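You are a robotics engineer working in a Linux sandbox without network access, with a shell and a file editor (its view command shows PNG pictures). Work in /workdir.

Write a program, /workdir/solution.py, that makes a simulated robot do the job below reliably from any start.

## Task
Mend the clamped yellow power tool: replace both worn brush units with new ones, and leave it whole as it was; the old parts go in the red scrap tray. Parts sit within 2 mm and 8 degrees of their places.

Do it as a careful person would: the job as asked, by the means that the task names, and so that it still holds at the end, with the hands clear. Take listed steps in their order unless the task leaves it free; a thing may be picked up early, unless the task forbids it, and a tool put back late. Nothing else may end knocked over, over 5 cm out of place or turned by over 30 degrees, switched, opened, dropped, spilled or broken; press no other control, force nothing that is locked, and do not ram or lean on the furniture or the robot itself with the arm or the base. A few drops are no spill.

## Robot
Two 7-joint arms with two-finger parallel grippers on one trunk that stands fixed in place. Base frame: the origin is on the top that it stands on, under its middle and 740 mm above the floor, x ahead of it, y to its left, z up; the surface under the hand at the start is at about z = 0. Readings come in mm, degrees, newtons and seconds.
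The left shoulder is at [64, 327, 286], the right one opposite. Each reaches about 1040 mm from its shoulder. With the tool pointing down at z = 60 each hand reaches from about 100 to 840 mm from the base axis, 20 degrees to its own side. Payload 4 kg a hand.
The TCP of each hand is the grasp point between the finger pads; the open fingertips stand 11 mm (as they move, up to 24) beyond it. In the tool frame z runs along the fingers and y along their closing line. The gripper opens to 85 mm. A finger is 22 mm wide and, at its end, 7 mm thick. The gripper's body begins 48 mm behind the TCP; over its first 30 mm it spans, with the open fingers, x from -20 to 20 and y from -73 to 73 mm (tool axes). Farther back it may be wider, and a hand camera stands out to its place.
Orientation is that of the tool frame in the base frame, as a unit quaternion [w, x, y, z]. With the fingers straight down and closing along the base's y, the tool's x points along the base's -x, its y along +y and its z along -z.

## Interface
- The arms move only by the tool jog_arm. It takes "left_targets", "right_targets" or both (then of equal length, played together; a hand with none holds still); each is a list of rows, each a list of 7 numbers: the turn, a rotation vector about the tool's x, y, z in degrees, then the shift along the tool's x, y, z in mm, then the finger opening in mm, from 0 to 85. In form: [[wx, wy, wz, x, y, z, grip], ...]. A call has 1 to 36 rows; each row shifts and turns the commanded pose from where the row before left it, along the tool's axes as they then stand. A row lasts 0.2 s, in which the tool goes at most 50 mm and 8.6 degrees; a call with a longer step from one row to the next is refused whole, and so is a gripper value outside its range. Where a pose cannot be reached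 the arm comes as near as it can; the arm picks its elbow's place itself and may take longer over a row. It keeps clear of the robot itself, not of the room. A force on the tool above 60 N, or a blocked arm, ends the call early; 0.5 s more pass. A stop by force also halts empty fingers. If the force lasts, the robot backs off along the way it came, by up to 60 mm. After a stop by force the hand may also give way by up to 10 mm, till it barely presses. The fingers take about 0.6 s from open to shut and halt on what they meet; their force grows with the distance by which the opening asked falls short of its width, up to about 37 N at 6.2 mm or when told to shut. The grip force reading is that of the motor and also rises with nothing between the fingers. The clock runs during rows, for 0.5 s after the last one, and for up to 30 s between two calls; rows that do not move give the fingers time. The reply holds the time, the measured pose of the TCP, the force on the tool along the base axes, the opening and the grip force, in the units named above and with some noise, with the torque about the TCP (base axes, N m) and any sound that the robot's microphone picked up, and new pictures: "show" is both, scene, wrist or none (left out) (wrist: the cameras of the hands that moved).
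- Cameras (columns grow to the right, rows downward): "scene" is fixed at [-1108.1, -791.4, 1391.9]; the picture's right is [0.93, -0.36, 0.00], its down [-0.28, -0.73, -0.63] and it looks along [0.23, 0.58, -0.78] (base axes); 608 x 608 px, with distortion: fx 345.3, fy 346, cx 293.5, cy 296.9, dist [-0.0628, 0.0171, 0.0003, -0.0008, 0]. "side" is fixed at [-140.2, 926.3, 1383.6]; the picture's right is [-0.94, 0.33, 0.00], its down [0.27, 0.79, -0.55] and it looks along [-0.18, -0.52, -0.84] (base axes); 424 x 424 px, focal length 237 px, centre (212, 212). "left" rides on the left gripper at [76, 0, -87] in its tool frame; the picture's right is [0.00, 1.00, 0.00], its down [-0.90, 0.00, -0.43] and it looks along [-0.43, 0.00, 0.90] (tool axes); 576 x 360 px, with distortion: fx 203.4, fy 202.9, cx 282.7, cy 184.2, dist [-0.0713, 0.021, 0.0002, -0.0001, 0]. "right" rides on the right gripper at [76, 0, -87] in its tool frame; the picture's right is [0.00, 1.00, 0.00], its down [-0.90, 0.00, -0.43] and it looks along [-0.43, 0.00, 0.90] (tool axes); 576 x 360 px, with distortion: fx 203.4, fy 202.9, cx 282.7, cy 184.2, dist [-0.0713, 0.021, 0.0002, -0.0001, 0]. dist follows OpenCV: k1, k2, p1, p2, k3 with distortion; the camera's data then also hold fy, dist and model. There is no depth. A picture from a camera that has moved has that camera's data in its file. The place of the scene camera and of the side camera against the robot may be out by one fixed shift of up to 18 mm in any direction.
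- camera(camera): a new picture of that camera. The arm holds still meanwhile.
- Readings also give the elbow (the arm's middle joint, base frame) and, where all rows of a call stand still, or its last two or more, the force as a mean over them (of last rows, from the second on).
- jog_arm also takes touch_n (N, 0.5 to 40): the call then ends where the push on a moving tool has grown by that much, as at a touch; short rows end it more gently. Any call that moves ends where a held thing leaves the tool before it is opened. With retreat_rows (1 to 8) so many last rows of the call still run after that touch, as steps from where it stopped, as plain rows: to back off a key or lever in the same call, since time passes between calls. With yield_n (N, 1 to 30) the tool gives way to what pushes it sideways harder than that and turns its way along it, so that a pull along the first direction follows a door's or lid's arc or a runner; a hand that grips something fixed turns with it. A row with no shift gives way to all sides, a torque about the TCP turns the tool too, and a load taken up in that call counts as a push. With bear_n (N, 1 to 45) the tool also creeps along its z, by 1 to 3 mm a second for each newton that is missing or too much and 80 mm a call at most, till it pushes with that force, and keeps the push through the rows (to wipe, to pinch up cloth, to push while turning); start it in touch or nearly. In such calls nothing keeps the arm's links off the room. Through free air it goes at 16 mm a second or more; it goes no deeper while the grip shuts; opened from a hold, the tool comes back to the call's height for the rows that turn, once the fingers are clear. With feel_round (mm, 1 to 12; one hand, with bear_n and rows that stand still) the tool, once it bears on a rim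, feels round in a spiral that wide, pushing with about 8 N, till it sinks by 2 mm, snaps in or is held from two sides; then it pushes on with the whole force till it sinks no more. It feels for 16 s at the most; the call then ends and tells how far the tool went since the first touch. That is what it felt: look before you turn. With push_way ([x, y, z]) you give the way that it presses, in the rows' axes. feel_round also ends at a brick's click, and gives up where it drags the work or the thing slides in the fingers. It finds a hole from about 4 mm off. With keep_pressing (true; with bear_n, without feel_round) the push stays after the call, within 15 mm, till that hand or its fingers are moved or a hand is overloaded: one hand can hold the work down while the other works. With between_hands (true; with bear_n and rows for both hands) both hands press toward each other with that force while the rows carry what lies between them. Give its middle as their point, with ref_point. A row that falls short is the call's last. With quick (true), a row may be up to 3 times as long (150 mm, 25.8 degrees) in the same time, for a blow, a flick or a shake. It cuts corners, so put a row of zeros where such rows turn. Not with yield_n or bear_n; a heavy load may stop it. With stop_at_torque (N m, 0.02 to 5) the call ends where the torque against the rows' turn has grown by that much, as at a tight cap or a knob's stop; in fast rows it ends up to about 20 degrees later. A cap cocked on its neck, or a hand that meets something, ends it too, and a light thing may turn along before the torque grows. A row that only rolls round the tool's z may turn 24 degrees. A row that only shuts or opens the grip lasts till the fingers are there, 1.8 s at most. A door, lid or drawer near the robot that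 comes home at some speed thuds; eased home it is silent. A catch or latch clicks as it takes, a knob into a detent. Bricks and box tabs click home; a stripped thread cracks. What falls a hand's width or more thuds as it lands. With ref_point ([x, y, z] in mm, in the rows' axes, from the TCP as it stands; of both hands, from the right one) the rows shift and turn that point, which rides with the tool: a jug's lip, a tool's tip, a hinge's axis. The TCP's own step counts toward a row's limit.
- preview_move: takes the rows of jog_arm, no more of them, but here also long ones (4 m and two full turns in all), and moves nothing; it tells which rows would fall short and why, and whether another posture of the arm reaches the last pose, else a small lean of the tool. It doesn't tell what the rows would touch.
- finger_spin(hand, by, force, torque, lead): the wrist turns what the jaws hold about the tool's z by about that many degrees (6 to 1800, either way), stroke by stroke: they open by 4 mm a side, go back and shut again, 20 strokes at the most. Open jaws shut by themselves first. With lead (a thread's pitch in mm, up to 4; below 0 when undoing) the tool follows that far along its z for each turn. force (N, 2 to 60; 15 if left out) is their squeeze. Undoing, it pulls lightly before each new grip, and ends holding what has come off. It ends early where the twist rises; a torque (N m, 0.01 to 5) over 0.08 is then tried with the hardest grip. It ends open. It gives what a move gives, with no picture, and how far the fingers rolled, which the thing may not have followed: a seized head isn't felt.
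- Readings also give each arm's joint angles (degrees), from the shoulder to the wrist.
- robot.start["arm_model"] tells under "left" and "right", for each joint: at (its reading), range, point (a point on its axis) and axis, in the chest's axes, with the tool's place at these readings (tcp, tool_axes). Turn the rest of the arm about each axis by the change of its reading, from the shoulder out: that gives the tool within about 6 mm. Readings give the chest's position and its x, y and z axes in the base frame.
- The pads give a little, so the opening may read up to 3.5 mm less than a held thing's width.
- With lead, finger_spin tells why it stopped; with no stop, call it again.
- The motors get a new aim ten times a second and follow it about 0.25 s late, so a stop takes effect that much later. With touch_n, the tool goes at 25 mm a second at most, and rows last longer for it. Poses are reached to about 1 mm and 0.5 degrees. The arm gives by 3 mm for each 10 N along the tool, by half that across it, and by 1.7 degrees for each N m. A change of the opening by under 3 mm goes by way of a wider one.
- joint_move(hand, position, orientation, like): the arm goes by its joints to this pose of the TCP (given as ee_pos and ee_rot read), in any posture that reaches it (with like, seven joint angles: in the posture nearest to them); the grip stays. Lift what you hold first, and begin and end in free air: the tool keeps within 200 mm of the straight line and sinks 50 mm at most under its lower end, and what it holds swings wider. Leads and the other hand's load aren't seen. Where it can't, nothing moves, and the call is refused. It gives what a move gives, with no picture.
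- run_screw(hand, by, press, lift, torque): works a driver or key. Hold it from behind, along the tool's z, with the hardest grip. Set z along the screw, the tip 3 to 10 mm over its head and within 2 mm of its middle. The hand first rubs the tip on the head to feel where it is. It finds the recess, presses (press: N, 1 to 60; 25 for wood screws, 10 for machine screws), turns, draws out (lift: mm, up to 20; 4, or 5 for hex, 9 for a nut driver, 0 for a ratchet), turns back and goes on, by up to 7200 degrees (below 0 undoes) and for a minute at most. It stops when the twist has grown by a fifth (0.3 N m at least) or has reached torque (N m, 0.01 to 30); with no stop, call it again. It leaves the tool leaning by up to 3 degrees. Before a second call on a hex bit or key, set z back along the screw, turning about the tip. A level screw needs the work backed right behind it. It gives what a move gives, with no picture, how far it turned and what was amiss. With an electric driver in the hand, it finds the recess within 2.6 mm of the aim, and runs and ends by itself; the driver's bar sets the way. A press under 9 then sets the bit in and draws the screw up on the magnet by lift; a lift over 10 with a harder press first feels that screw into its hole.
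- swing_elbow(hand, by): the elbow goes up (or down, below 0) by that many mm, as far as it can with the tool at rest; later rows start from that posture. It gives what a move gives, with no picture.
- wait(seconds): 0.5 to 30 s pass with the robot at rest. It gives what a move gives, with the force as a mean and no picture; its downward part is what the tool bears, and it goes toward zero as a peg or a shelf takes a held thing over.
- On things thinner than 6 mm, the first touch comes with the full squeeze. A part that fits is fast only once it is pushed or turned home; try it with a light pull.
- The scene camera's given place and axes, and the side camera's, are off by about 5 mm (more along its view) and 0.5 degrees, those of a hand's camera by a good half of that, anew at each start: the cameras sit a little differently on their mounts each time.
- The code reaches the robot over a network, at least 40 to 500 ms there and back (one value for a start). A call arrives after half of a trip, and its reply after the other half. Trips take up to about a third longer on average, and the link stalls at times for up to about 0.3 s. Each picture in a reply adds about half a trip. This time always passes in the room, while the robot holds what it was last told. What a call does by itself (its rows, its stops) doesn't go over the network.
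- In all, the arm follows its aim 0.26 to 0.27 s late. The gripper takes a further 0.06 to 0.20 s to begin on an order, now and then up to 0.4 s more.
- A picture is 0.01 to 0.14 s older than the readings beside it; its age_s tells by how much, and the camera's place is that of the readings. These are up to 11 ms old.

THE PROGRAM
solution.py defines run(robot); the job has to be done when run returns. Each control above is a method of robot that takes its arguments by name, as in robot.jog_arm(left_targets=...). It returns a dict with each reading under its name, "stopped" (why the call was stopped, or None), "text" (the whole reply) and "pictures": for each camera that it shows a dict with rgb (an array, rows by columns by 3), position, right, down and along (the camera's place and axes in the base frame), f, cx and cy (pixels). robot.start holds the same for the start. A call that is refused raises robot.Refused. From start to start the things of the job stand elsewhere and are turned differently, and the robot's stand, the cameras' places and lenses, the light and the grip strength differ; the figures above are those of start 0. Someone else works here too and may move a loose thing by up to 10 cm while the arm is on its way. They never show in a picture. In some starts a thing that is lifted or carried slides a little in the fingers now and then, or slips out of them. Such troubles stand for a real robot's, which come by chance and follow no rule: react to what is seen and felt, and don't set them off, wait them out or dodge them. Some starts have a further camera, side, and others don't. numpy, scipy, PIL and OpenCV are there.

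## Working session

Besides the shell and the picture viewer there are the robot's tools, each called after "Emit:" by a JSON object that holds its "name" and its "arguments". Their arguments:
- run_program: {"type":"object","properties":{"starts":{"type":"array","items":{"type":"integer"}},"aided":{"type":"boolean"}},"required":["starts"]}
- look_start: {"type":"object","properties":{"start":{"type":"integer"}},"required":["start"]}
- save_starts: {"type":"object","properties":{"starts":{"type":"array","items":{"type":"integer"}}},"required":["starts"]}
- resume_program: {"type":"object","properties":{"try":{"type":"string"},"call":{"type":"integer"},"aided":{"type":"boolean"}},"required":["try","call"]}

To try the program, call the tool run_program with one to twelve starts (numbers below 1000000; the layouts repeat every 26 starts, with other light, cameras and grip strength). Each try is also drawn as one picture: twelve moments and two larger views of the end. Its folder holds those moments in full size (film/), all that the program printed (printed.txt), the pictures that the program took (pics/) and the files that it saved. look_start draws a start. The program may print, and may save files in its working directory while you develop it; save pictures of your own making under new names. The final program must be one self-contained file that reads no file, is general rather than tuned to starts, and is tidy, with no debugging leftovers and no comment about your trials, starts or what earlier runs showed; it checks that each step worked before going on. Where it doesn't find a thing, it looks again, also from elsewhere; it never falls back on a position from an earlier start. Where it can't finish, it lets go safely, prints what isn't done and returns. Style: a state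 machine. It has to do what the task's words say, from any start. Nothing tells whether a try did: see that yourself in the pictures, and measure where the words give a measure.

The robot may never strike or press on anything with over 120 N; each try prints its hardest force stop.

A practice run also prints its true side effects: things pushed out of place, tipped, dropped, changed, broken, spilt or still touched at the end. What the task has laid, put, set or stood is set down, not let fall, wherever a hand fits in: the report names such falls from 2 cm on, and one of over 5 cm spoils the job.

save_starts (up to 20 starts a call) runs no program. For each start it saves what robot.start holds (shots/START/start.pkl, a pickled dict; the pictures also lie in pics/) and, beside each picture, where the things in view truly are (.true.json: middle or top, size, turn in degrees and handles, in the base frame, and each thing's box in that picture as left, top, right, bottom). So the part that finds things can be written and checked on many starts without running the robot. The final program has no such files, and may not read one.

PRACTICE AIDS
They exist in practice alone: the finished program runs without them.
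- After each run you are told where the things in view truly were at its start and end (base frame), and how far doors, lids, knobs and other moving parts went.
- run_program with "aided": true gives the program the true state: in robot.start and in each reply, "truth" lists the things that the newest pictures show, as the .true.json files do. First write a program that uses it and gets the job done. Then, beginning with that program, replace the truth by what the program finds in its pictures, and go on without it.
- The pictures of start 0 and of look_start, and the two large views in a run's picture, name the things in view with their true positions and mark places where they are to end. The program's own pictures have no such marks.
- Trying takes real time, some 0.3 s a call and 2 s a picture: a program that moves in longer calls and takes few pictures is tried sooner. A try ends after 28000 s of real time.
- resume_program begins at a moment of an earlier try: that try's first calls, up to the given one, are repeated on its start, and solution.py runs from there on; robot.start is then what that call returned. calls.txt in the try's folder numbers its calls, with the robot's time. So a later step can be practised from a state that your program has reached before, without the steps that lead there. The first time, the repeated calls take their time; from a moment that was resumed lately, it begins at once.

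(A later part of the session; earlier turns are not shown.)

```bash
cd /workdir; ls; wc -l src/*; cat src/a_base.py src/b_vision.py
```

```text
__pycache__
dev
pics
runs
shots
solution.py
src
start0
tmp
  171 src/a_base.py
  277 src/b_vision.py
  151 src/c_arm.py
  295 src/d_skills.py
  314 src/e_job.py
 1208 total
"""Replaces both brush units of the clamped angle grinder, with the right arm and the camera on it.

Lengths are in mm and angles in degrees; a pose is a 4 x 4 matrix in the base frame unless said otherwise.
"""
import collections
import contextlib
import functools
import itertools

import cv2
import numpy as np
from numpy.linalg import inv, norm
from scipy.optimize import least_squares
from scipy.spatial.transform import Rotation, Slerp
from scipy.special import ndtr


# ---------------------------------------------------------------- geometry

def vec(*values):
    return np.array(values, float)


def unit(v):
    return v / norm(v, axis=-1, keepdims=True)


def turn(*degrees):
    return Rotation.from_rotvec(degrees, degrees=True).as_matrix()


def rotvec(R):
    return Rotation.from_matrix(R[:3, :3]).as_rotvec(degrees=True)


def pose(place=(0, 0, 0), R=np.eye(3)):
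    T = np.eye(4)
    T[:3, :3], T[:3, 3] = R, place
    return T


def apply(T, points):
    return np.asarray(points, float) @ T[:3, :3].T + T[:3, 3]


def raised(T, by):
    return pose((0, 0, by)) @ T


def gap(a, b):
    """The distance and the angle between two poses."""
    return norm(a[:3, 3] - b[:3, 3]), norm(rotvec(inv(a) @ b))


def grid(xs, ys, z):
    return np.stack(np.meshgrid(xs, ys, [z], indexing='ij'), -1)[:, :, 0].astype(float)


def slant(T):
    """By how much a tool points away from straight down."""
    return np.degrees(np.arccos(np.clip(-T[2, 2], -1, 1)))


def tilt(T):
    """By how much a thing is off upright."""
    return 180 - slant(T)


class Shape:
    """A thing made of boxes, each given by its low and its high corner in the thing's own frame."""

    def __init__(self, *boxes):
        self.boxes = [(vec(*low), vec(*high)) for low, high in boxes]
        self.corners = np.array([corner for box in self.boxes for corner in itertools.product(*zip(*box))])
        self.middle = (self.corners.min(0) + self.corners.max(0)) / 2

    def resting(self, R, spot):
        """The pose in which it rests on a spot when turned by R."""
        middle = R @ self.middle
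        return pose(spot - (middle[0], middle[1], (self.corners @ R[2]).min()), R)

    def spot(self, T):
        """The spot that it rests on in the pose T."""
        return np.r_[apply(T, self.middle)[:2], apply(T, self.corners)[:, 2].min()]

    def distance(self, points):
        return np.min([norm(points - np.clip(points, low, high), axis=-1) for low, high in self.boxes], 0)

    def faces(self, eye):
        """The faces seen from a place in the thing's frame, box by box from the back to the front."""
        def order(a, b):
            (low_a, high_a), (low_b, high_b) = self.boxes[a], self.boxes[b]
            k = int(np.argmax(np.r_[low_b - high_a, low_a - high_b]))
            return np.sign(high_a[k] - eye[k] if k < 3 else eye[k - 3] - high_b[k - 3])

        layers = []
        for index in sorted(range(len(self.boxes)), key=functools.cmp_to_key(order)):
            low, high = self.boxes[index]
            quads = []
            for axis in range(3):
                u, v = (axis + 1) % 3, (axis + 2) % 3
                if not low[axis] <= eye[axis] <= high[axis] and min((high - low)[[u, v]]) > 0.1:
                    quad = np.tile(np.clip(eye, low, high), (4, 1))
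                    quad[:, u], quad[:, v] = (low[u], high[u], high[u], low[u]), (low[v], low[v], high[v], high[v])
                    quads.append(quad if eye[axis] < low[axis] else quad[::-1])
            if quads:
                layers.append((index, np.array(quads)))
        return layers

    def paint(self, view, T, pixels, blur, layers=None):
        """How much of each pixel each face fills, the box that each face belongs to, and whether it lies level."""
        layers = layers or self.faces(apply(inv(T), view.eye))
        faces = apply(T, np.concatenate([quads for _, quads in layers]))
        corners = view.project(faces)
        along = unit(np.roll(corners, -1, 1) - corners + 1e-9)
        inward = np.stack([-along[..., 1], along[..., 0]], -1)
        inside = ndtr((inward @ pixels.T - (inward * corners).sum(-1)[..., None]) / blur)
        fill = np.clip(inside[:, :2] + inside[:, 2:] - 1, 0, 1).prod(1)
        first = 0
        for _, quads in layers:
            fill[:first] *= np.clip(1 - fill[first:first + len(quads)].sum(0), 0, 1)
            first += len(quads)
        return fill.T, [index for index, quads in layers for _ in quads], np.ptp(faces[..., 2], axis=1) < 1


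class Kind(Shape):
    """A thing to look for. Each part is a box, its colour, and the colours that it may show where it faces up."""

    def __init__(self, name, *parts):
        super().__init__(*[part[:2] for part in parts])
        self.name = name
        self.colours = vec(*[part[2] for part in parts])
        self.lit = vec(*itertools.product(*[part[3:] or part[2:] for part in parts]))


# ---------------------------------------------------------------- the things of the job

WOOD, RED, BRASS = (150, 125, 88), (160, 32, 36), (130, 98, 34)
GREY, SOOT, BLACK = (95, 92, 86), (58, 54, 50), (38, 38, 38)

# A brush unit's origin is on top of it, over the middle of its body; x points to the carbon.
NEW = Kind('new brush unit',
           ((-6, -7.8, -24.5), (6, 7.8, -8), GREY, GREY, (215, 210, 198)),
           ((-2.3, -7.8, -8), (6, 7.8, -0.01), BRASS, (225, 180, 70)),
           ((-2.3, -7.8, -0.01), (6, 7.8, 0), BRASS, (160, 122, 42), (235, 195, 85), (255, 250, 200)),
           ((6, -3, -8), (6.01, 3, -1.2), BLACK),
           ((6, -3.9, -18.2), (8.7, 3.9, -10.9), BLACK))
WORN = Kind('worn brush unit', ((-6, -7.8, -24.5), (6, 7.8, -8), SOOT), ((-2.3, -7.8, -8), (6, 7.8, 0), SOOT))
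TRAY = Kind('scrap tray', ((-55, -42.5, -22), (55, 42.5, 0), RED))
TRAY_FLOOR = 4

# The cover's origin is the middle of its top; x follows the arrow on its label, to the grinder's head.
COVER = Kind('tail cover',
             ((-44.5, -27, -26.3), (44.5, 27, -0.03), (205, 145, 30)),
             ((-21, -11, -0.03), (29, 11, -0.02), (65, 82, 80)),
             ((-18, -9, -0.02), (14, 9, -0.01), (165, 168, 155)),
             ((17, -4, -0.02), (24, 4, -0.01), (235, 230, 210)))
LABEL = Shape(((-21, -11, -0.01), (29, 11, 0)))
COVER_CROWN = 2.4           # a fingertip meets the cover this far below the label's level
TAIL_LEVEL = 56             # height over the bench of the rim that the cover sits on

# The grinder (board, body, clamp, disc) and its two seated brush units, in the frame of its shut cover.
GRINDER = Shape(((-46, -54, -83), (250, 54, -67)), ((-50, -36, -67), (245, 36, 6)),
                ((75, -50, -67), (100, 50, -22)), ((145, -64, 6), (275, 64, 32)))
POCKETS = [pose((11.3, -18.5, -11.4), turn(0, 0, 90)), pose((11.3, 18.5, -11.4), turn(0, 0, -90))]

UPRIGHT = [np.eye(3)]
UPSIDE_DOWN = [turn(180, 0, 0)]
ANY_SIDE = UPRIGHT + [turn(90, 0, 0), turn(-90, 0, 0), turn(0, 90, 0), turn(0, -90, 0)] + UPSIDE_DOWN
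STANCES = {COVER: UPRIGHT + UPSIDE_DOWN, NEW: ANY_SIDE, WORN: ANY_SIDE, TRAY: UPRIGHT}


# ---------------------------------------------------------------- vision

class View:
    """A picture of the hand's camera, placed by the hand's pose and the camera's pose on the hand."""

    def __init__(self, picture, hand, mount):
        self.rgb, self.hand = picture['rgb'], hand
        self.K = vec((picture['f'], 0, picture['cx'] - 0.5),
                     (0, picture.get('fy', picture['f']), picture['cy'] - 0.5), (0, 0, 1))
        self.dist = vec(*picture.get('dist', np.zeros(5)))
        self.gain = np.clip(np.median(self.rgb[:len(self.rgb) // 2, :, 2]) / WOOD[2], 0.7, 2.5)
        self.remount(mount)

    def remount(self, mount):
        T = self.hand @ mount
        self.R, self.eye = T[:3, :3], T[:3, 3]

    def exposed(self, colours):
        return np.minimum(self.gain * np.asarray(colours), 255)

    def project(self, points):
        q = (np.asarray(points, float) - self.eye) @ self.R
        x, y = np.moveaxis(np.clip(q[..., :2] / np.maximum(q[..., 2:], 1e-3), -3, 3), -1, 0)
        k1, k2, p1, p2, k3 = self.dist
        r = x * x + y * y
        s = 1 + r * (k1 + r * (k2 + r * k3))
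        x, y = x * s + 2 * p1 * x * y + p2 * (r + 2 * x * x), y * s + 2 * p2 * x * y + p1 * (r + 2 * y * y)
        return np.stack([x, y], -1) * self.K.diagonal()[:2] + self.K[:2, 2]

    def bearings(self, pixels):
        flat = cv2.undistortPointsIter(np.asarray(pixels, float).reshape(-1, 1, 2), self.K, self.dist, None, None,
                                       (cv2.TERM_CRITERIA_COUNT, 20, 0)).reshape(-1, 2)
        return unit(np.c_[flat, np.ones(len(flat))])

    def on_level(self, pixel, z):
        ray = self.R @ self.bearings(pixel)[0]
        return self.eye + ray * (z - self.eye[2]) / min(ray[2], -1e-3)

    def sample(self, points):
        """The colours at a grid of points; black where they are out of sight."""
        uv = self.project(points).astype(np.float32)
        return cv2.remap(self.rgb, uv[..., 0], uv[..., 1], cv2.INTER_CUBIC)

    def colour(self, T, xs, ys):
        """The median colour of a patch of the plane z = 0 of the pose T."""
        return np.median(self.sample(apply(T, grid(np.linspace(*xs, 7), np.linspace(*ys, 7), 0))), (0, 1))


def matched(views):
    """For each two views that overlap: both of them, and the bearings in each of the features that they share."""
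    sift = cv2.SIFT_create(contrastThreshold=0.015, enable_precise_upscale=True)
    found = []
    for view in views:
        keys, descriptors = sift.detectAndCompute(cv2.cvtColor(view.rgb, cv2.COLOR_RGB2GRAY), None)
        if len(keys) > 1:
            found.append((view, view.bearings([key.pt for key in keys]), descriptors))
    pairs = []
    for (a, rays_a, of_a), (b, rays_b, of_b) in itertools.combinations(found, 2):
        good = [m for m, rival in cv2.BFMatcher().knnMatch(of_a, of_b, k=2) if m.distance < 0.7 * rival.distance]
        rays_a, rays_b = rays_a[[m.queryIdx for m in good]], rays_b[[m.trainIdx for m in good]]
        off_hand = norm(rays_a - rays_b, axis=1) > 0.02
        if off_hand.sum() >= 5 and norm(a.eye - b.eye) > 25:
            pairs.append((a, b, rays_a[off_hand], rays_b[off_hand]))
    return pairs


def calibrate(views, mount):
    """The camera's pose on the hand that makes the views agree, and how many matched features bear it out."""
    pairs = matched(views)
    if not pairs:
        return mount, 0

    def misses(x):
        """By how many pixels each pair of matched rays fails to meet."""
        for view in views:
            view.remount(mount @ pose(x[:3], turn(*x[3:])))
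        out = []
        for a, b, rays_a, rays_b in pairs:
            rays_a, rays_b = rays_a @ a.R.T, rays_b @ b.R.T
            across_a, across_b = np.cross(b.eye - a.eye, rays_a), np.cross(b.eye - a.eye, rays_b)
            out.append(a.K[0, 0] * (across_a * rays_b).sum(1) / np.sqrt((across_a ** 2 + across_b ** 2).sum(1)))
        return np.concatenate(out)

    x = np.zeros(6)
    for scale in (3., 0.7, 0.2):
        x = least_squares(misses, x, loss='cauchy', f_scale=scale).x
    return mount @ pose(x[:3], turn(*x[3:])), int((np.abs(misses(x)) < 0.5).sum())


def tones(rgb):
    """Brightness, yellowness and redness on a log scale, so that the light only adds a constant."""
    return (np.log(rgb + 12.) @ vec((0.2, 0.5, 1), (0.2, 0.5, -1), (0.2, -1, 0))).astype(np.float32)


def distinct(hits, kind):
    """Of (likeness, pose) pairs that lie on one another, the best one; the best of all comes first."""
    kept = []
    for likeness, T in sorted(hits, key=lambda hit: -hit[0]):
        if all(norm(kind.spot(T) - kind.spot(other)) > 0.6 * norm(np.ptp(kind.corners, axis=0)) for _, other in kept):
            kept.append((likeness, T))
    return kept


def match(view, kind, spot, reach, least, yaw_step=15, stances=None):
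    """The resting poses within reach of a spot whose drawing is at least so much like the picture."""
    play = np.abs(view.project(spot + reach * vec((1, 0, 0), (0, 1, 0))) - view.project(spot)).max(0)
    span = np.ptp(view.project(spot + kind.corners), axis=0).max()
    step = int(np.clip(span / 20, 1, 8))
    border = max(2.5, 11 * view.K[0, 0] / norm(spot - view.eye) / step)
    height, width = np.array(view.rgb.shape[:2]) // step
    scene = tones(cv2.resize(view.rgb[:height * step, :width * step], (width, height), interpolation=cv2.INTER_AREA))
    ground = view.exposed(WOOD)
    hits = []
    for stance, yaw in itertools.product(stances or STANCES[kind], range(0, 360, yaw_step)):
        T = kind.resting(turn(0, 0, yaw) @ stance, spot)
        corners = view.project(apply(T, kind.corners)) / step
        low, high = np.floor(corners.min(0) - border).astype(int), np.ceil(corners.max(0) + border).astype(int)
        start = np.maximum(low - play / step, 0).astype(int)
        stop = np.minimum(high + play / step, (width, height)).astype(int)
        if (stop - start < high - low).any():
            continue
        pixels = np.mgrid[low[1]:high[1], low[0]:high[0]][::-1].reshape(2, -1).T * step + (step - 1) / 2
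        fill, owner, level = kind.paint(view, T, pixels, 0.4 + 0.5 * step)
        colours = view.exposed(np.where(level[:, None], kind.lit[:, owner], kind.colours[owner]))
        drawings = tones(fill @ (colours - ground) + ground).reshape(-1, *(high - low)[::-1], 3)
        window = scene[start[1]:stop[1], start[0]:stop[0]]
        likeness = np.max([cv2.matchTemplate(window, drawing, cv2.TM_CCOEFF_NORMED) for drawing in drawings], 0)
        middle = apply(T, kind.middle)
        while likeness.max() >= least:
            _, best, _, at = cv2.minMaxLoc(likeness)
            seen = view.on_level(view.project(middle) + (start + at - low) * step, middle[2])
            hits.append((best, pose(seen - middle) @ T))
            cv2.circle(likeness, at, int(0.6 * span / step) + 1, -1, -1)
    return distinct(hits, kind)


def scan(view, kind, level, least):
    """Like match, for a thing that stands upright anywhere on a level that the view shows beyond the fingers."""
    height, width = view.rgb.shape[:2]
    hits = []
    for pixel in itertools.product(np.linspace(0.07, 0.93, 9) * width, np.linspace(0.09, 0.55, 4) * height):
        spot = view.on_level(pixel, level)
        far = norm(spot - view.eye)
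        if far < 1.7 * (view.eye[2] - level):
            hits += match(view, kind, spot, 0.19 * far, least, yaw_step=30, stances=UPRIGHT)
    return distinct(hits, kind)


def changes(before, now, kind):
    """The spots of about a kind's size in which two views from one place show the bench differently."""
    cell = 2
    spots = grid(np.arange(-100, 520, cell), np.arange(-620, 480, cell), 6)
    old, new = before.sample(spots), now.sample(spots)
    in_sight = cv2.erode(np.uint8(old.any(-1) & new.any(-1)), np.ones((13, 13), np.uint8))
    unlike = norm(cv2.GaussianBlur(tones(new) - tones(old), None, 1.2), axis=-1) > 0.18
    _, _, stats, middles = cv2.connectedComponentsWithStats(
        cv2.morphologyEx(in_sight * unlike, cv2.MORPH_OPEN, np.ones((3, 3), np.uint8)))
    sizes = stats[:, cv2.CC_STAT_AREA] * cell ** 2 / np.prod(np.sort(np.ptp(kind.corners, axis=0))[1:])
    return [vec(*spots[0, 0, :2] + cell * middle[::-1], 0) for middle in middles[(0.2 < sizes) & (sizes < 4)]]


class Patch:
    """The pixels of a view on a thing and a margin round it, taken as flat faces before a smooth ground."""

    def __init__(self, view, shape, T, margin, mix):
        self.view, self.shape = view, shape
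        self.layers = shape.faces(apply(inv(T), view.eye))
        corners = view.project(apply(T, shape.corners))
        size = view.rgb.shape[1::-1]
        low = np.clip(corners.min(0) - margin - 2, 0, size).astype(int)
        high = np.clip(corners.max(0) + margin + 3, 0, size).astype(int)
        pixels = np.mgrid[low[0]:high[0], low[1]:high[1]].reshape(2, -1).T
        filled = shape.paint(view, T, pixels, abs(margin), self.layers)[0].sum(1)
        self.pixels = pixels[filled > (0.16 if margin > 0 else 0.84)]
        self.values = view.rgb[self.pixels[:, 1], self.pixels[:, 0]] @ mix
        self.ramp = np.c_[np.ones(len(self.pixels)), (self.pixels - corners.mean(0)) / 20]

    def misfit(self, T, blur):
        """What the best colours leave unexplained; faces of one box are kept alike."""
        fill, owner, _ = self.shape.paint(self.view, T, self.pixels, blur, self.layers)
        A = np.c_[fill @ np.eye(len(self.shape.boxes))[owner], (1 - fill.sum(1))[:, None] * self.ramp, fill]
        ridge = np.r_[np.full(A.shape[1] - len(owner), 1e-3), np.full(len(owner), 2.)]
        return (A @ np.linalg.solve(A.T @ A + np.diag(ridge), A.T @ self.values) - self.values).ravel()

    def contrast(self):
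        return (self.values - self.ramp @ np.linalg.lstsq(self.ramp, self.values, rcond=None)[0]).ravel()


def fit(views, shape, T, play, margin=3., mix=np.eye(3) - 0.6 * np.outer(WOOD, WOOD) / np.dot(WOOD, WOOD)):
    """Refines a pose and tells what share of the pictures' contrast it explains.

    play is the error to expect along and about each of the thing's axes, 0 where there is none. mix turns rgb
    into the channels to compare; by default it plays down the shadows on the bench.
    """
    free = np.flatnonzero(play)

    def placed(x):
        change = np.zeros(6)
        change[free] = x[:-1]
        return T @ pose(change[:3], turn(*change[3:]))

    def misfit(x):
        return np.concatenate([patch.misfit(placed(x), x[-1]) for patch in patches] + [12 * x[:-1] / vec(*play)[free]])

    x = np.r_[np.zeros(len(free)), 1.]
    bounds = np.r_[np.full(len(free), -25), 0.45], np.r_[np.full(len(free), 25), 2.]
    for _ in range(3):
        patches = [Patch(view, shape, placed(x), margin, mix) for view in views]
        patches = [patch for patch in patches if len(patch.pixels) > 30]
        if not patches:
            return T, 0.
        x = least_squares(misfit, x, bounds=bounds, loss='soft_l1', f_scale=8., ftol=1e-4, max_nfev=20).x
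    return placed(x), 1 - (misfit(x) ** 2).sum() / (1 + sum((patch.contrast() ** 2).sum() for patch in patches))


def refine(views, kind, T, play):
    """Like fit. The cover's label gives its place and which way it points; upside down its ends look alike."""
    def arrow(T):
        return sum(view.colour(T, (18, 21), (-3, 3))[1] - view.colour(T, (24, 27), (side * 6, side * 8))[1]
                   for view in views for side in (1, -1))

    if kind is not COVER:
        return fit(views, kind, T, play)
    if tilt(T) > 90:
        T, explained = fit(views, COVER, T, play)
        return max(T, T @ pose(R=turn(0, 0, 180)), key=lambda T: T[0, 0]), explained
    T, explained = fit(views, LABEL, T, play, margin=5., mix=vec((1,), (0,), (-1,)))
    return max(T, T @ pose(2 * LABEL.middle * (1, 0, 0), turn(0, 0, 180)), key=arrow), explained


class Bench:
    """What views from high above tell of the bench ahead of the robot's feet."""

    CELL = 3
    SPOTS = grid(np.arange(150, 660, CELL), np.arange(-660, 660, CELL), 0)

    def __init__(self, views, home):
        bare = known = False
        for view in views:
            shades = tones(view.sample(self.SPOTS))
            unlike = np.abs(shades - np.median(shades[:70, 100:-100], (0, 1)))
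            bare |= (unlike < (0.3, 0.17, 0.24)).all(-1)
            known |= (unlike < (0.55, 0.12, 0.2)).all(-1)
            for share in np.linspace(0, 0.27, 8):
                known |= GRINDER.distance(apply(inv(home), self.SPOTS + share * (view.eye - self.SPOTS))) < 8
        areas = cv2.connectedComponents(np.uint8(self.depth(known) > 12))[1]
        open_bench = self.depth((areas == 0) | ~np.isin(areas, areas[0])) < 14
        open_bench[0] = True
        large = self.depth(self.depth(~open_bench) < 45) < 55
        behind_front = cv2.dilate(np.float32(self.CELL * large * np.cumsum(large, 0)), np.ones((1, 17)))
        self.height = np.minimum(4 * behind_front, 290)             # large things may be as tall as a leaflet stand
        self.room = self.depth(np.pad(bare, 1))[1:-1, 1:-1]         # the width of bare wood round each spot

    def depth(self, mask):
        return self.CELL * cv2.distanceTransform(mask.astype(np.uint8), cv2.DIST_L2, 5)

    def clearance(self, points):
        """How far points keep above the large things."""
        cells = ((points - self.SPOTS[0, 0])[..., :2] // self.CELL).astype(int)
        height = self.height[tuple(np.clip(cells, 0, np.subtract(self.height.shape, 1)).T)] * (cells[..., 0] >= 0)
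        return np.where(height > 0, points[..., 2] - height, np.inf).min()


def content(view, home, pocket):
    """What a pocket shows: a brass cap brighter than the housing, a grey one, or the yellow housing in shadow."""
    cap, housing = view.colour(home @ pocket, (-0.5, 4.2), (-5, 5)), view.colour(home, (50, 62), (-10, 10))
    if cap[1] > 0.85 * housing[1]:
        return 'new'
    return 'worn' if cap[0] < 1.9 * cap[2] else 'empty'


def soot(view, tray):
    """The square millimetres of the scrap tray that look dark and not red."""
    cells = apply(tray, grid(np.arange(-50, 51), np.arange(-38, 39), -10))
    red, green, _ = np.moveaxis(view.sample(cells).astype(float), -1, 0)
    return cells[(red < 0.6 * np.median(red)) & (red < 1.8 * green)]
```

```bash
cd /workdir; cat src/c_arm.py src/d_skills.py
```

```text
# ---------------------------------------------------------------- the arm

DOWN = np.diag([-1., 1., -1.])          # the tool's axes with the fingers down, closing along the base's y
ON_TOP = np.diag([1., -1., -1.])        # the axes of a thing held from above, in the tool's frame
FINGERTIP = 24.1                        # how far the shut fingers reach beyond the TCP
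POSTS = vec((64, -327), (0, 0), (64, 327))      # where the arms and the trunk stand
SHOULDER = vec(64, -334, 286)
FOLDED = 255                            # the wrist, 310 behind the TCP, can come no nearer to the shoulder
AHEAD = 520                             # the hand keeps within this x, clear of the wall behind the bench
WRIST = [(45 * np.cos(a), 45 * np.sin(a), z) for a in np.arange(8) * np.pi / 4 for z in (-90, -140, -190)]
HAND = np.r_[grid((-20, 20), np.linspace(-73, 73, 7), -48).reshape(-1, 3), WRIST,
             Shape(((58, -22, -105), (94, 22, -75))).corners]


class Trouble(Exception):
    """A step did not work out."""


class OutOfReach(Trouble):
    """The arm has no way to a pose."""


class NotFound(Trouble):
    """A thing was not seen from anywhere."""


class Slipped(Trouble):
    """What was held has left the fingers."""

    def __init__(self, kind):
        super().__init__(f'the {kind.name} has left the fingers')
        self.kind = kind


class Arm:
    """The right arm. aim is the pose that it was last told, pose the one that it reads."""

    def __init__(self, robot):
        self.robot = robot
        self.read(robot.start)
        self.aim, self.grip = self.pose, 85.
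        self.load = self.held = self.narrowest = None   # the kind in the fingers, its pose in the tool, its least width
        picture = robot.start['pictures']['right']
        u, _, v = np.linalg.svd(vec(picture['right'], picture['down'], picture['along']).T)
        self.mount = inv(self.pose) @ pose(picture['position'], u @ v)

    def read(self, reply):
        self.pose = pose(reply['right_ee_pos'], Rotation.from_quat(np.roll(reply['right_ee_rot'], -1)).as_matrix())
        self.opening, self.squeeze = reply['right_opening'], reply['right_grasp_force']

    def look(self):
        return View(self.robot.camera(camera='right')['pictures']['right'], self.pose, self.mount)

    def rows(self, way):
        steps = [inv(a) @ b for a, b in zip([self.aim, *way], way)]
        return [[*rotvec(step).tolist(), *step[:3, 3].tolist(), float(self.grip)] for step in steps]

    def preview(self, way):
        return self.robot.preview_move(right_targets=self.rows(way))['text']

    def jog(self, way, **options):
        """Makes one call and tells whether it was stopped."""
        reply = self.robot.jog_arm(right_targets=self.rows(way), **options)
        self.read(reply)
        miss = inv(way[-1]) @ self.pose
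        if reply['stopped'] or np.greater(gap(way[-1], self.pose), (3.5, 2.)).any():
            self.aim = self.pose
        elif way[-1] is not self.aim:
            self.aim = way[-1] @ pose(0.25 * miss[:3, 3], turn(*0.25 * rotvec(miss)))
        if self.load and (self.squeeze < 6 or self.opening < self.narrowest - 1.5):
            lost, self.load = self.load, None
            raise Slipped(lost)
        return bool(reply['stopped'])

    def paced(self, way, pace):
        """Poses along a way, one for each row: at most pace apart, and ever closer towards the end."""
        way = np.array([self.aim, *way])
        lengths = [max(np.multiply(gap(a, b), (1, pace / 8))) + 1e-3 for a, b in zip(way, way[1:])]
        marks = np.cumsum([0] + lengths)
        sizes = []
        while sum(sizes) < marks[-1]:
            sizes.append(min(pace, 1.5 * 1.8 ** len(sizes)))
        at = np.minimum(np.cumsum(sizes[::-1]) / sum(sizes), 1) * marks[-1]
        places = np.transpose([np.interp(at, marks, way[:, k, 3]) for k in range(3)])
        return list(map(pose, places, Slerp(marks, Rotation.from_matrix(way[:, :3, :3]))(at).as_matrix()))

    def follow(self, way, pace, **options):
        """Goes along a way, in as many calls as it takes, and tells whether it was stopped."""
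        poses = self.paced(way, pace)
        return any(self.jog(poses[first:first + 36], **options) for first in range(0, len(poses), 36))

    def move(self, *way, pace=35):
        """Goes along a way through free air; if it is held up, it goes back."""
        if all(max(gap(self.aim, T)) < 0.7 for T in way):
            return
        way = [self.aim, *way]
        if self.follow(way[1:], pace) or np.greater(gap(way[-1], self.pose), (8, 4)).any():
            passed = max(1, np.argmin([sum(gap(T, self.pose)) for T in way]))
            self.follow(way[:passed][::-1], pace / 2)
            raise OutOfReach('the arm was held up on its way')

    def touch(self, goal, force, pace=4):
        """Goes towards a pose until it meets that force; tells how far short of the pose it ends."""
        way = unit(goal[:3, 3] - self.aim[:3, 3])
        self.follow([goal], pace, touch_n=force)
        return (goal - self.pose)[:3, 3] @ way

    def descend(self, goal):
        """Goes straight to a pose; downwards it feels its way."""
        start = self.aim
        if start[2, 3] < goal[2, 3] + 3:
            self.move(goal)
        elif self.touch(goal, 8, pace=5) > 3:
            self.move(start, pace=12)
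            raise OutOfReach('the hand met something on its way down')

    def feel_round(self):
        self.jog([self.aim] * 4, bear_n=10, feel_round=4)
        self.aim = self.pose

    def back_off(self, by, pace=12):
        self.move(self.aim @ pose((0, 0, -by)), pace=pace)

    def set_fingers(self, opening):
        self.load = None
        if opening != self.grip:
            self.grip = opening
            self.jog([self.aim] * 3)

    def let_go(self):
        self.set_fingers(min(self.opening + 16, 85))
        self.back_off(30)

    def grasp(self, kind, held, narrowest, widest):
        """Shuts the fingers and tells whether they hold a thing of that width; if not, they open again."""
        before = self.grip
        self.set_fingers(max(narrowest - 8, 2))
        self.jog([self.aim] * 2)
        if self.squeeze > 8 and narrowest < self.opening < widest:
            self.load, self.held, self.narrowest = kind, held, narrowest
        else:
            self.set_fingers(before)
        return self.load is not None

    def outline(self):
        """Points on the hand and on what it holds, in the tool's frame."""
        half = self.opening / 2 + 8
        fingers = Shape(((-11, -half, -25), (11, half, FINGERTIP))).corners
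        return np.vstack([HAND, fingers] + ([apply(self.held, self.load.corners)] if self.load else []))


# ---------------------------------------------------------------- grips

# tool is the tool's pose in the thing's frame, held the thing's pose in the tool once the pads have squared it.
Grip = collections.namedtuple('Grip', 'tool held narrowest widest')

COVER_GRIP = pose((0, 0, -4.4), ON_TOP)
UNIT_GRIP = pose((2.5, 0, 16), ON_TOP)


def cover_grips(T):
    """Ways to take the cover by its sides, those that are fit for closing it first."""
    tools = [inv(COVER_GRIP) @ pose(R=turn(0, pitch, 0)) for pitch in (0, 12, -12)]
    tools += [pose(COVER.middle, turn(0, 0, side) @ turn(0, pitch, 0) @ ON_TOP) @ pose((0, 0, -14))
              for pitch, side in itertools.product((-45, 180, 135), (0, 180))]
    return [Grip(tool, inv(tool), 50, 62) for tool in tools if slant(T @ tool) < 50]


def unit_grips(T):
    """Ways to take a brush unit from the bench, those that are fit for seating it first."""
    grips = []
    for pitch, side, roll in itertools.product((0, 45, -45, 90, -90, 135, -135), (0, 180, 90, -90),
                                               (0, 10, -10, 18, -18, 25, -25)):
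        tip, narrowest = ((-2.5, 0, -8.1), 13) if pitch == side == 0 else ((0, 0, -14), 10)
        square, tool = [pose(tip, turn(0, 0, side) @ turn(0, pitch, 0) @ turn(angle, 0, 0) @ ON_TOP)
                        @ pose((0, 0, -FINGERTIP)) for angle in (0, roll)]
        if slant(T @ tool) < 50 and abs((T @ square)[2, 1]) < 0.3:
            headroom = apply(T @ tool, grid((-11, 11), (-20, 20), FINGERTIP))[..., 2].min() - NEW.spot(T)[2]
            back = pose((0, 0, max(0, 1.5 - headroom) / (T @ tool)[2, 2]))
            grips.append(Grip(tool @ back, inv(square @ back), narrowest, 19))
    return grips


def scrap_grips(T):
    """Ways to pick up a worn unit however it lies; the pads square it as they shut."""
    heading = np.degrees(np.arctan2(*T[1::-1, np.argmin(abs(T[2, :3]) + (0.1, 0.1, 0))]))
    grips = []
    for lean, yaw in itertools.product((0, -18, 18, -35, 35), (0, 180, 90, 270, 45, 135, 225, 315)):
        tip = WORN.spot(T) + (0, 0, 1.5 + 11 * abs(np.sin(np.radians(lean))))
        tool = inv(T) @ pose(tip, turn(0, 0, heading + yaw) @ turn(0, lean, 0) @ ON_TOP) @ pose((0, 0, -FINGERTIP))
        grips.append(Grip(tool, inv(tool), 9.5, 30))
    return grips


def pocket_grips():
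    """A seated unit is taken by its cap, with the camera over either side of it."""
    return [Grip(tool, inv(tool), 11, 19) for tool in (inv(UNIT_GRIP) @ pose(R=turn(0, 0, yaw)) for yaw in (0, 180))]


GRIPS = {COVER: cover_grips, NEW: unit_grips, WORN: scrap_grips}
OPENING = {COVER: 72, NEW: 32, WORN: 42}        # how wide the fingers are as they come down round a loose thing


def righting_grips(kind, T):
    """Ways to take a thing that lies over, from which it can be set down a quarter turn nearer to upright."""
    return [grip for grip in GRIPS[kind](T) if slant(grip.tool) < tilt(T) - 30]


def leanings(T, angles):
    """A pose leant about its origin by these angles, first the ways that take the wrist off the robot's body."""
    def room(leant):
        return norm(apply(leant, (0, 0, -150))[:2] - POSTS, axis=1).min()

    for angle in angles:
        axes = np.arange(8 if angle else 1) * np.pi / 4
        turns = [turn(angle * np.cos(axis), angle * np.sin(axis), 0) for axis in axes]
        yield from sorted((pose(T[:3, 3], R @ T[:3, :3]) for R in turns), key=room, reverse=True)[:4]


def turnings(start, goal, shares):
    """Ways to turn the tool: its z takes the shortest arc, and it rolls either way round, evenly, late or early."""
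    arc = unit(np.cross(start[:, 2], goal[:, 2]) + 1e-9) * np.degrees(np.arccos(min(start[:, 2] @ goal[:, 2], 1)))
    roll = rotvec(start.T @ turn(*-arc) @ goal)[2]
    ways = list(itertools.product((shares, 2 * shares - 1, 2 * shares), (roll, roll - 360 * np.sign(roll))))
    for timing, angle in ways if abs(roll) > 45 else ways[:1]:
        yield [turn(*share * arc) @ start @ turn(0, 0, part * angle) for share, part in zip(shares, timing.clip(0, 1))]


# ---------------------------------------------------------------- skills

# Pairs of poses to search from: high over the bench, and looking back at what stands by the robot's feet.
HIGH_LOOKOUTS = [[pose((x, y + shift, 330), DOWN) for shift in (40, -40)]
                 for x, y in ((230, -20), (420, -20), (250, -330), (250, 220))]
BACK_LOOKOUT = [pose((115, y, 215), turn(roll, 15, 0) @ ON_TOP) for y, roll in ((-10, 10), (75, 0))]


class Skills:
    """Getting about, finding things, taking and leaving them."""

    def __init__(self, robot):
        self.arm = Arm(robot)
        self.home = None                                        # the shut cover's pose, which places the grinder
        self.bench = None
        self.places = {COVER: [], NEW: [], WORN: [], TRAY: []}  # the spots where each kind was last seen
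        self.untouched = []                                     # views from lookouts before anything was moved
        self.misses = []                                        # the spots that did not turn out as they looked
        self.trail = []                                         # the poses that the hand has looked from

    def clearance(self, points):
        """How near points come to the grinder and to the large things on the bench."""
        if self.home is None:
            return np.inf
        return min(GRINDER.distance(apply(inv(self.home), points)).min(), self.bench.clearance(points))

    def fits(self, T):
        """Whether a pose leaves room for the hand and for the elbow."""
        outline, wrist = apply(T, self.arm.outline()), apply(T, (0, 0, -310))
        return (self.clearance(np.vstack([outline, wrist - (0, 0, 60)])) > 4 and apply(T, HAND)[:, 2].min() > 12
                and max(*outline[:, 0], wrist[0] + 50) < AHEAD and norm(wrist - SHOULDER) > FOLDED)

    def missed(self, spot, within):
        return sum(norm(miss[:2] - spot[:2]) < within for miss in self.misses)

    def routes(self, goal):
        """Ways from above the hand to above a pose, in front of the trunk, each one level and then staying low."""
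        start, outline = self.arm.aim, self.arm.outline()
        shares = np.linspace(0, 1, 17)
        places = np.outer(1 - shares, start[:2, 3]) + np.outer(shares, goal[:2, 3])
        radius = min(*norm(places[[0, -1]], axis=1), 170)
        places[1:-1, 0] = np.maximum(places[1:-1, 0], np.sqrt(np.maximum(radius ** 2 - places[1:-1, 1] ** 2, 0)))
        apart = norm(places - places[:, None], axis=-1)
        for turns in turnings(start[:3, :3], goal[:3, :3], shares):
            way = [pose((*place, 0), R) for place, R in zip(places, turns)]
            lowest = max(min(start[2, 3], goal[2, 3]), 110 if np.greater(gap(way[0], way[-1]), (80, 45)).any() else 0)
            floors = [next(level for level in itertools.count(lowest, 6)
                           if self.clearance(apply(raised(T, level), outline)) >= 12) for T in way]
            high, low = max(start[2, 3], goal[2, 3], *floors), (floors - np.maximum(apart - 15, 0)).max(1)
            yield [raised(T, high) for T in way]
            if low.min() < high - 15:
                yield list(map(raised, way, low))

    def go(self, goals, above=0., opening=None):
        """Goes to so far above the first of these poses that is in reach, and tells which that is."""
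        arm = self.arm
        for index, goal in enumerate(goals):
            stop = raised(goal, above)
            for way in self.routes(stop):
                verdict = arm.preview([*way, stop, goal])
                if 'no clear posture' in verdict:
                    break
                if 'every row is in reach' in verdict:
                    arm.move(way[0])
                    if opening is not None:
                        arm.set_fingers(opening)
                    arm.move(*way[1:])
                    arm.descend(stop)
                    return index
        raise OutOfReach('the place is out of reach')

    def look_from(self, goals, opening=None):
        self.go(goals, opening=opening)
        self.trail.append(self.arm.aim)
        return self.arm.look()

    def look_at(self, spot, far):
        """A view of a spot, from that far off or else from further."""
        return self.look_from(filter(self.fits, (
            T @ pose((-35, 0, -far - more)) for more, yaw in itertools.product((0, 40, 80), (0, -90))
            for T in leanings(pose(spot, turn(0, 0, yaw) @ DOWN), (0, 22)))))

    def views_from(self, poses):
        """A view from each of the poses that is in reach."""
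        views = []
        for T in poses:
            with contextlib.suppress(OutOfReach):
                views.append(self.look_from([T], None if self.arm.load else 85))
        return views

    def credible(self, view, kind, hits, least):
        """The hits that are neither hidden nor part of something else, marked down for misses near them."""
        others = [spot for other in (TRAY, COVER) if other is not kind for spot in self.places[other][:1]]
        kept = []
        for likeness, T in hits:
            middle = apply(T, kind.middle)
            sight_line = np.linspace(middle, middle + 70 * (view.eye - middle) / (view.eye - middle)[2], 15)
            hidden = (middle[2] < TAIL_LEVEL or tilt(T) > 45) and self.clearance(sight_line) <= 0
            likeness -= 0.1 * self.missed(middle, 15)
            if likeness >= least and not hidden and all(norm(middle - spot) > 56 for spot in others):
                kept.append((likeness, T))
        return distinct(kept, kind)

    def suggested(self, views, kind):
        """The spots where far views seem to show a kind, first those that they agree on best.

        From afar, what is dark or has fallen over can be told from the bench's marks only by its being new there.
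        """
        def support(spot):
            return sum(likeness - 0.5 for likeness, T in hits if norm(kind.spot(T) - spot) < 12)

        hits = []
        for view in views:
            seen = [] if kind is WORN else scan(view, kind, 0, 0.5)
            for before in self.untouched:
                if max(gap(before.hand, view.hand)) < 5:
                    seen += [(likeness + 0.2, T) for spot in changes(before, view, kind)
                             for likeness, T in match(view, kind, spot, 15, 0.3, yaw_step=30)]
            hits += self.credible(view, kind, seen, 0.5)
        spots = sorted((kind.spot(T) for _, T in distinct(hits, kind)), key=support, reverse=True)
        return [spot for spot in spots[:3] if support(spot) > 0.07]

    def leads(self, kind):
        """Spots to look at: where a kind was last seen, then wherever wider views suggest."""
        while self.places[kind]:
            yield self.places[kind][0]
            last = self.places[kind].pop(0)
            if kind is not WORN:
                with contextlib.suppress(OutOfReach):
                    yield from self.suggested([self.look_at(last, 220)], kind)
        for lookout in [HIGH_LOOKOUTS[0], BACK_LOOKOUT] + ([] if kind is WORN else HIGH_LOOKOUTS[1:]):
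            yield from self.suggested(self.views_from(lookout), kind)

    def locate(self, kind):
        """A close view of a kind, and the poses that it shows it in: clearly near a lead, or fairly right at it."""
        for spot in self.leads(kind):
            with contextlib.suppress(OutOfReach):
                view = self.look_at(spot, 95)
                for reach, least in (20 if kind is WORN else 60, 0.6), (12, 0.48):
                    if hits := self.credible(view, kind, match(view, kind, spot, reach, least), least):
                        self.places[kind] = ([kind.spot(T) for _, T in hits]
                                             + [old for old in self.places[kind] if norm(old - spot) > reach])
                        return view, [T for _, T in hits]
        raise NotFound(f'no {kind.name} is to be seen')

    def examine(self, kind, T, earlier):
        """The exact pose of a thing right under the hand, from a new view and an earlier one."""
        view = self.arm.look()
        for _, seen in match(view, kind, kind.spot(T), 14, 0.48, yaw_step=10)[:1]:
            seen, explained = refine([earlier, view], kind, seen, (3, 3, 3, *8 * abs(seen[2, :3]).round()))
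            if explained > 0.55:
                return seen
        self.misses.append(kind.spot(T))
        raise Trouble(f'the {kind.name} is not where it was seen')

    def take(self, kind, hover):
        """Finds a loose thing, grasps it and lifts it off its ground."""
        arm = self.arm
        view, found = self.locate(kind)
        for _ in range(3):
            options = [(T, grip) for grips in itertools.zip_longest(*map(GRIPS[kind], found))
                       for T, grip in zip(found, grips) if grip and (kind is COVER or self.fits(T @ grip.tool))]
            try:
                seen, grip = options[self.go([T @ grip.tool for T, grip in options], hover, OPENING[kind])]
            except OutOfReach:
                self.misses += map(kind.spot, found)
                raise
            found = [T := self.examine(kind, seen, view)]
            if gap(T, seen)[1] < 20:
                break
        else:
            raise Trouble(f'the views disagree on how the {kind.name} lies')
        self.reach_for(kind, T, grip, hover)
        upward = abs(T[2, :3]).round()
        there, explained = refine([arm.look()], kind, T, (*2 - 2 * upward, *4 * upward))
        if explained < 0.4 or gap(there, T)[0] > 4:
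            raise Trouble(f'the {kind.name} is not between the fingers')
        self.seize(kind, T, grip)
        arm.move(raised(arm.aim, 14), pace=4)

    def pick_up(self, kind, T, grips):
        """Takes a thing whose pose is known with the first of these grips that there is room for."""
        grips = [grip for grip in grips if self.fits(T @ grip.tool)]
        grip = grips[self.go([T @ grip.tool for grip in grips], 20, OPENING[kind])]
        self.reach_for(kind, T, grip, 20)
        self.seize(kind, T, grip)
        self.arm.move(raised(self.arm.aim, 14), pace=4)

    def reach_for(self, kind, T, grip, hover):
        self.arm.move(raised(T @ grip.tool, hover), pace=8)
        if self.arm.touch(T @ grip.tool, 4) > 3:
            raise Trouble(f'the fingers met something on their way to the {kind.name}')

    def seize(self, kind, T, grip):
        """Shuts the fingers on a thing in the pose T, which centres it between them."""
        off = (inv(self.arm.pose) @ T - inv(grip.tool))[:3, 3] * (1, 0, 1)
        if not self.arm.grasp(kind, pose(off) @ grip.held, grip.narrowest, grip.widest):
            self.misses.append(kind.spot(T))
            raise Trouble(f'the fingers did not get hold of the {kind.name}')
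        self.places[kind] = [spot for spot in self.places[kind] if norm(spot - kind.spot(T)) > 20]

    def set_down(self, goals):
        """Lowers what is held until it touches, at the first of these poses that is in reach; gives its pose."""
        arm = self.arm
        goal = goals[self.go(goals, 22)]
        if not 1.5 < arm.touch(raised(goal, -22), 3, pace=3) < 32:
            self.misses.append(goal[:3, 3])
            raise Trouble(f'the {arm.load.name} did not meet the ground where it should')
        arm.let_go()
        return goal @ arm.held

    def press(self, goals, force):
        """Presses with shut fingers at the first of these poses in reach; tells how far above it they stop."""
        goal = goals[self.go(goals, 10, opening=0)]
        proud = self.arm.touch(raised(goal, -5), force, pace=1.5) - 5
        self.arm.back_off(12)
        return proud
```

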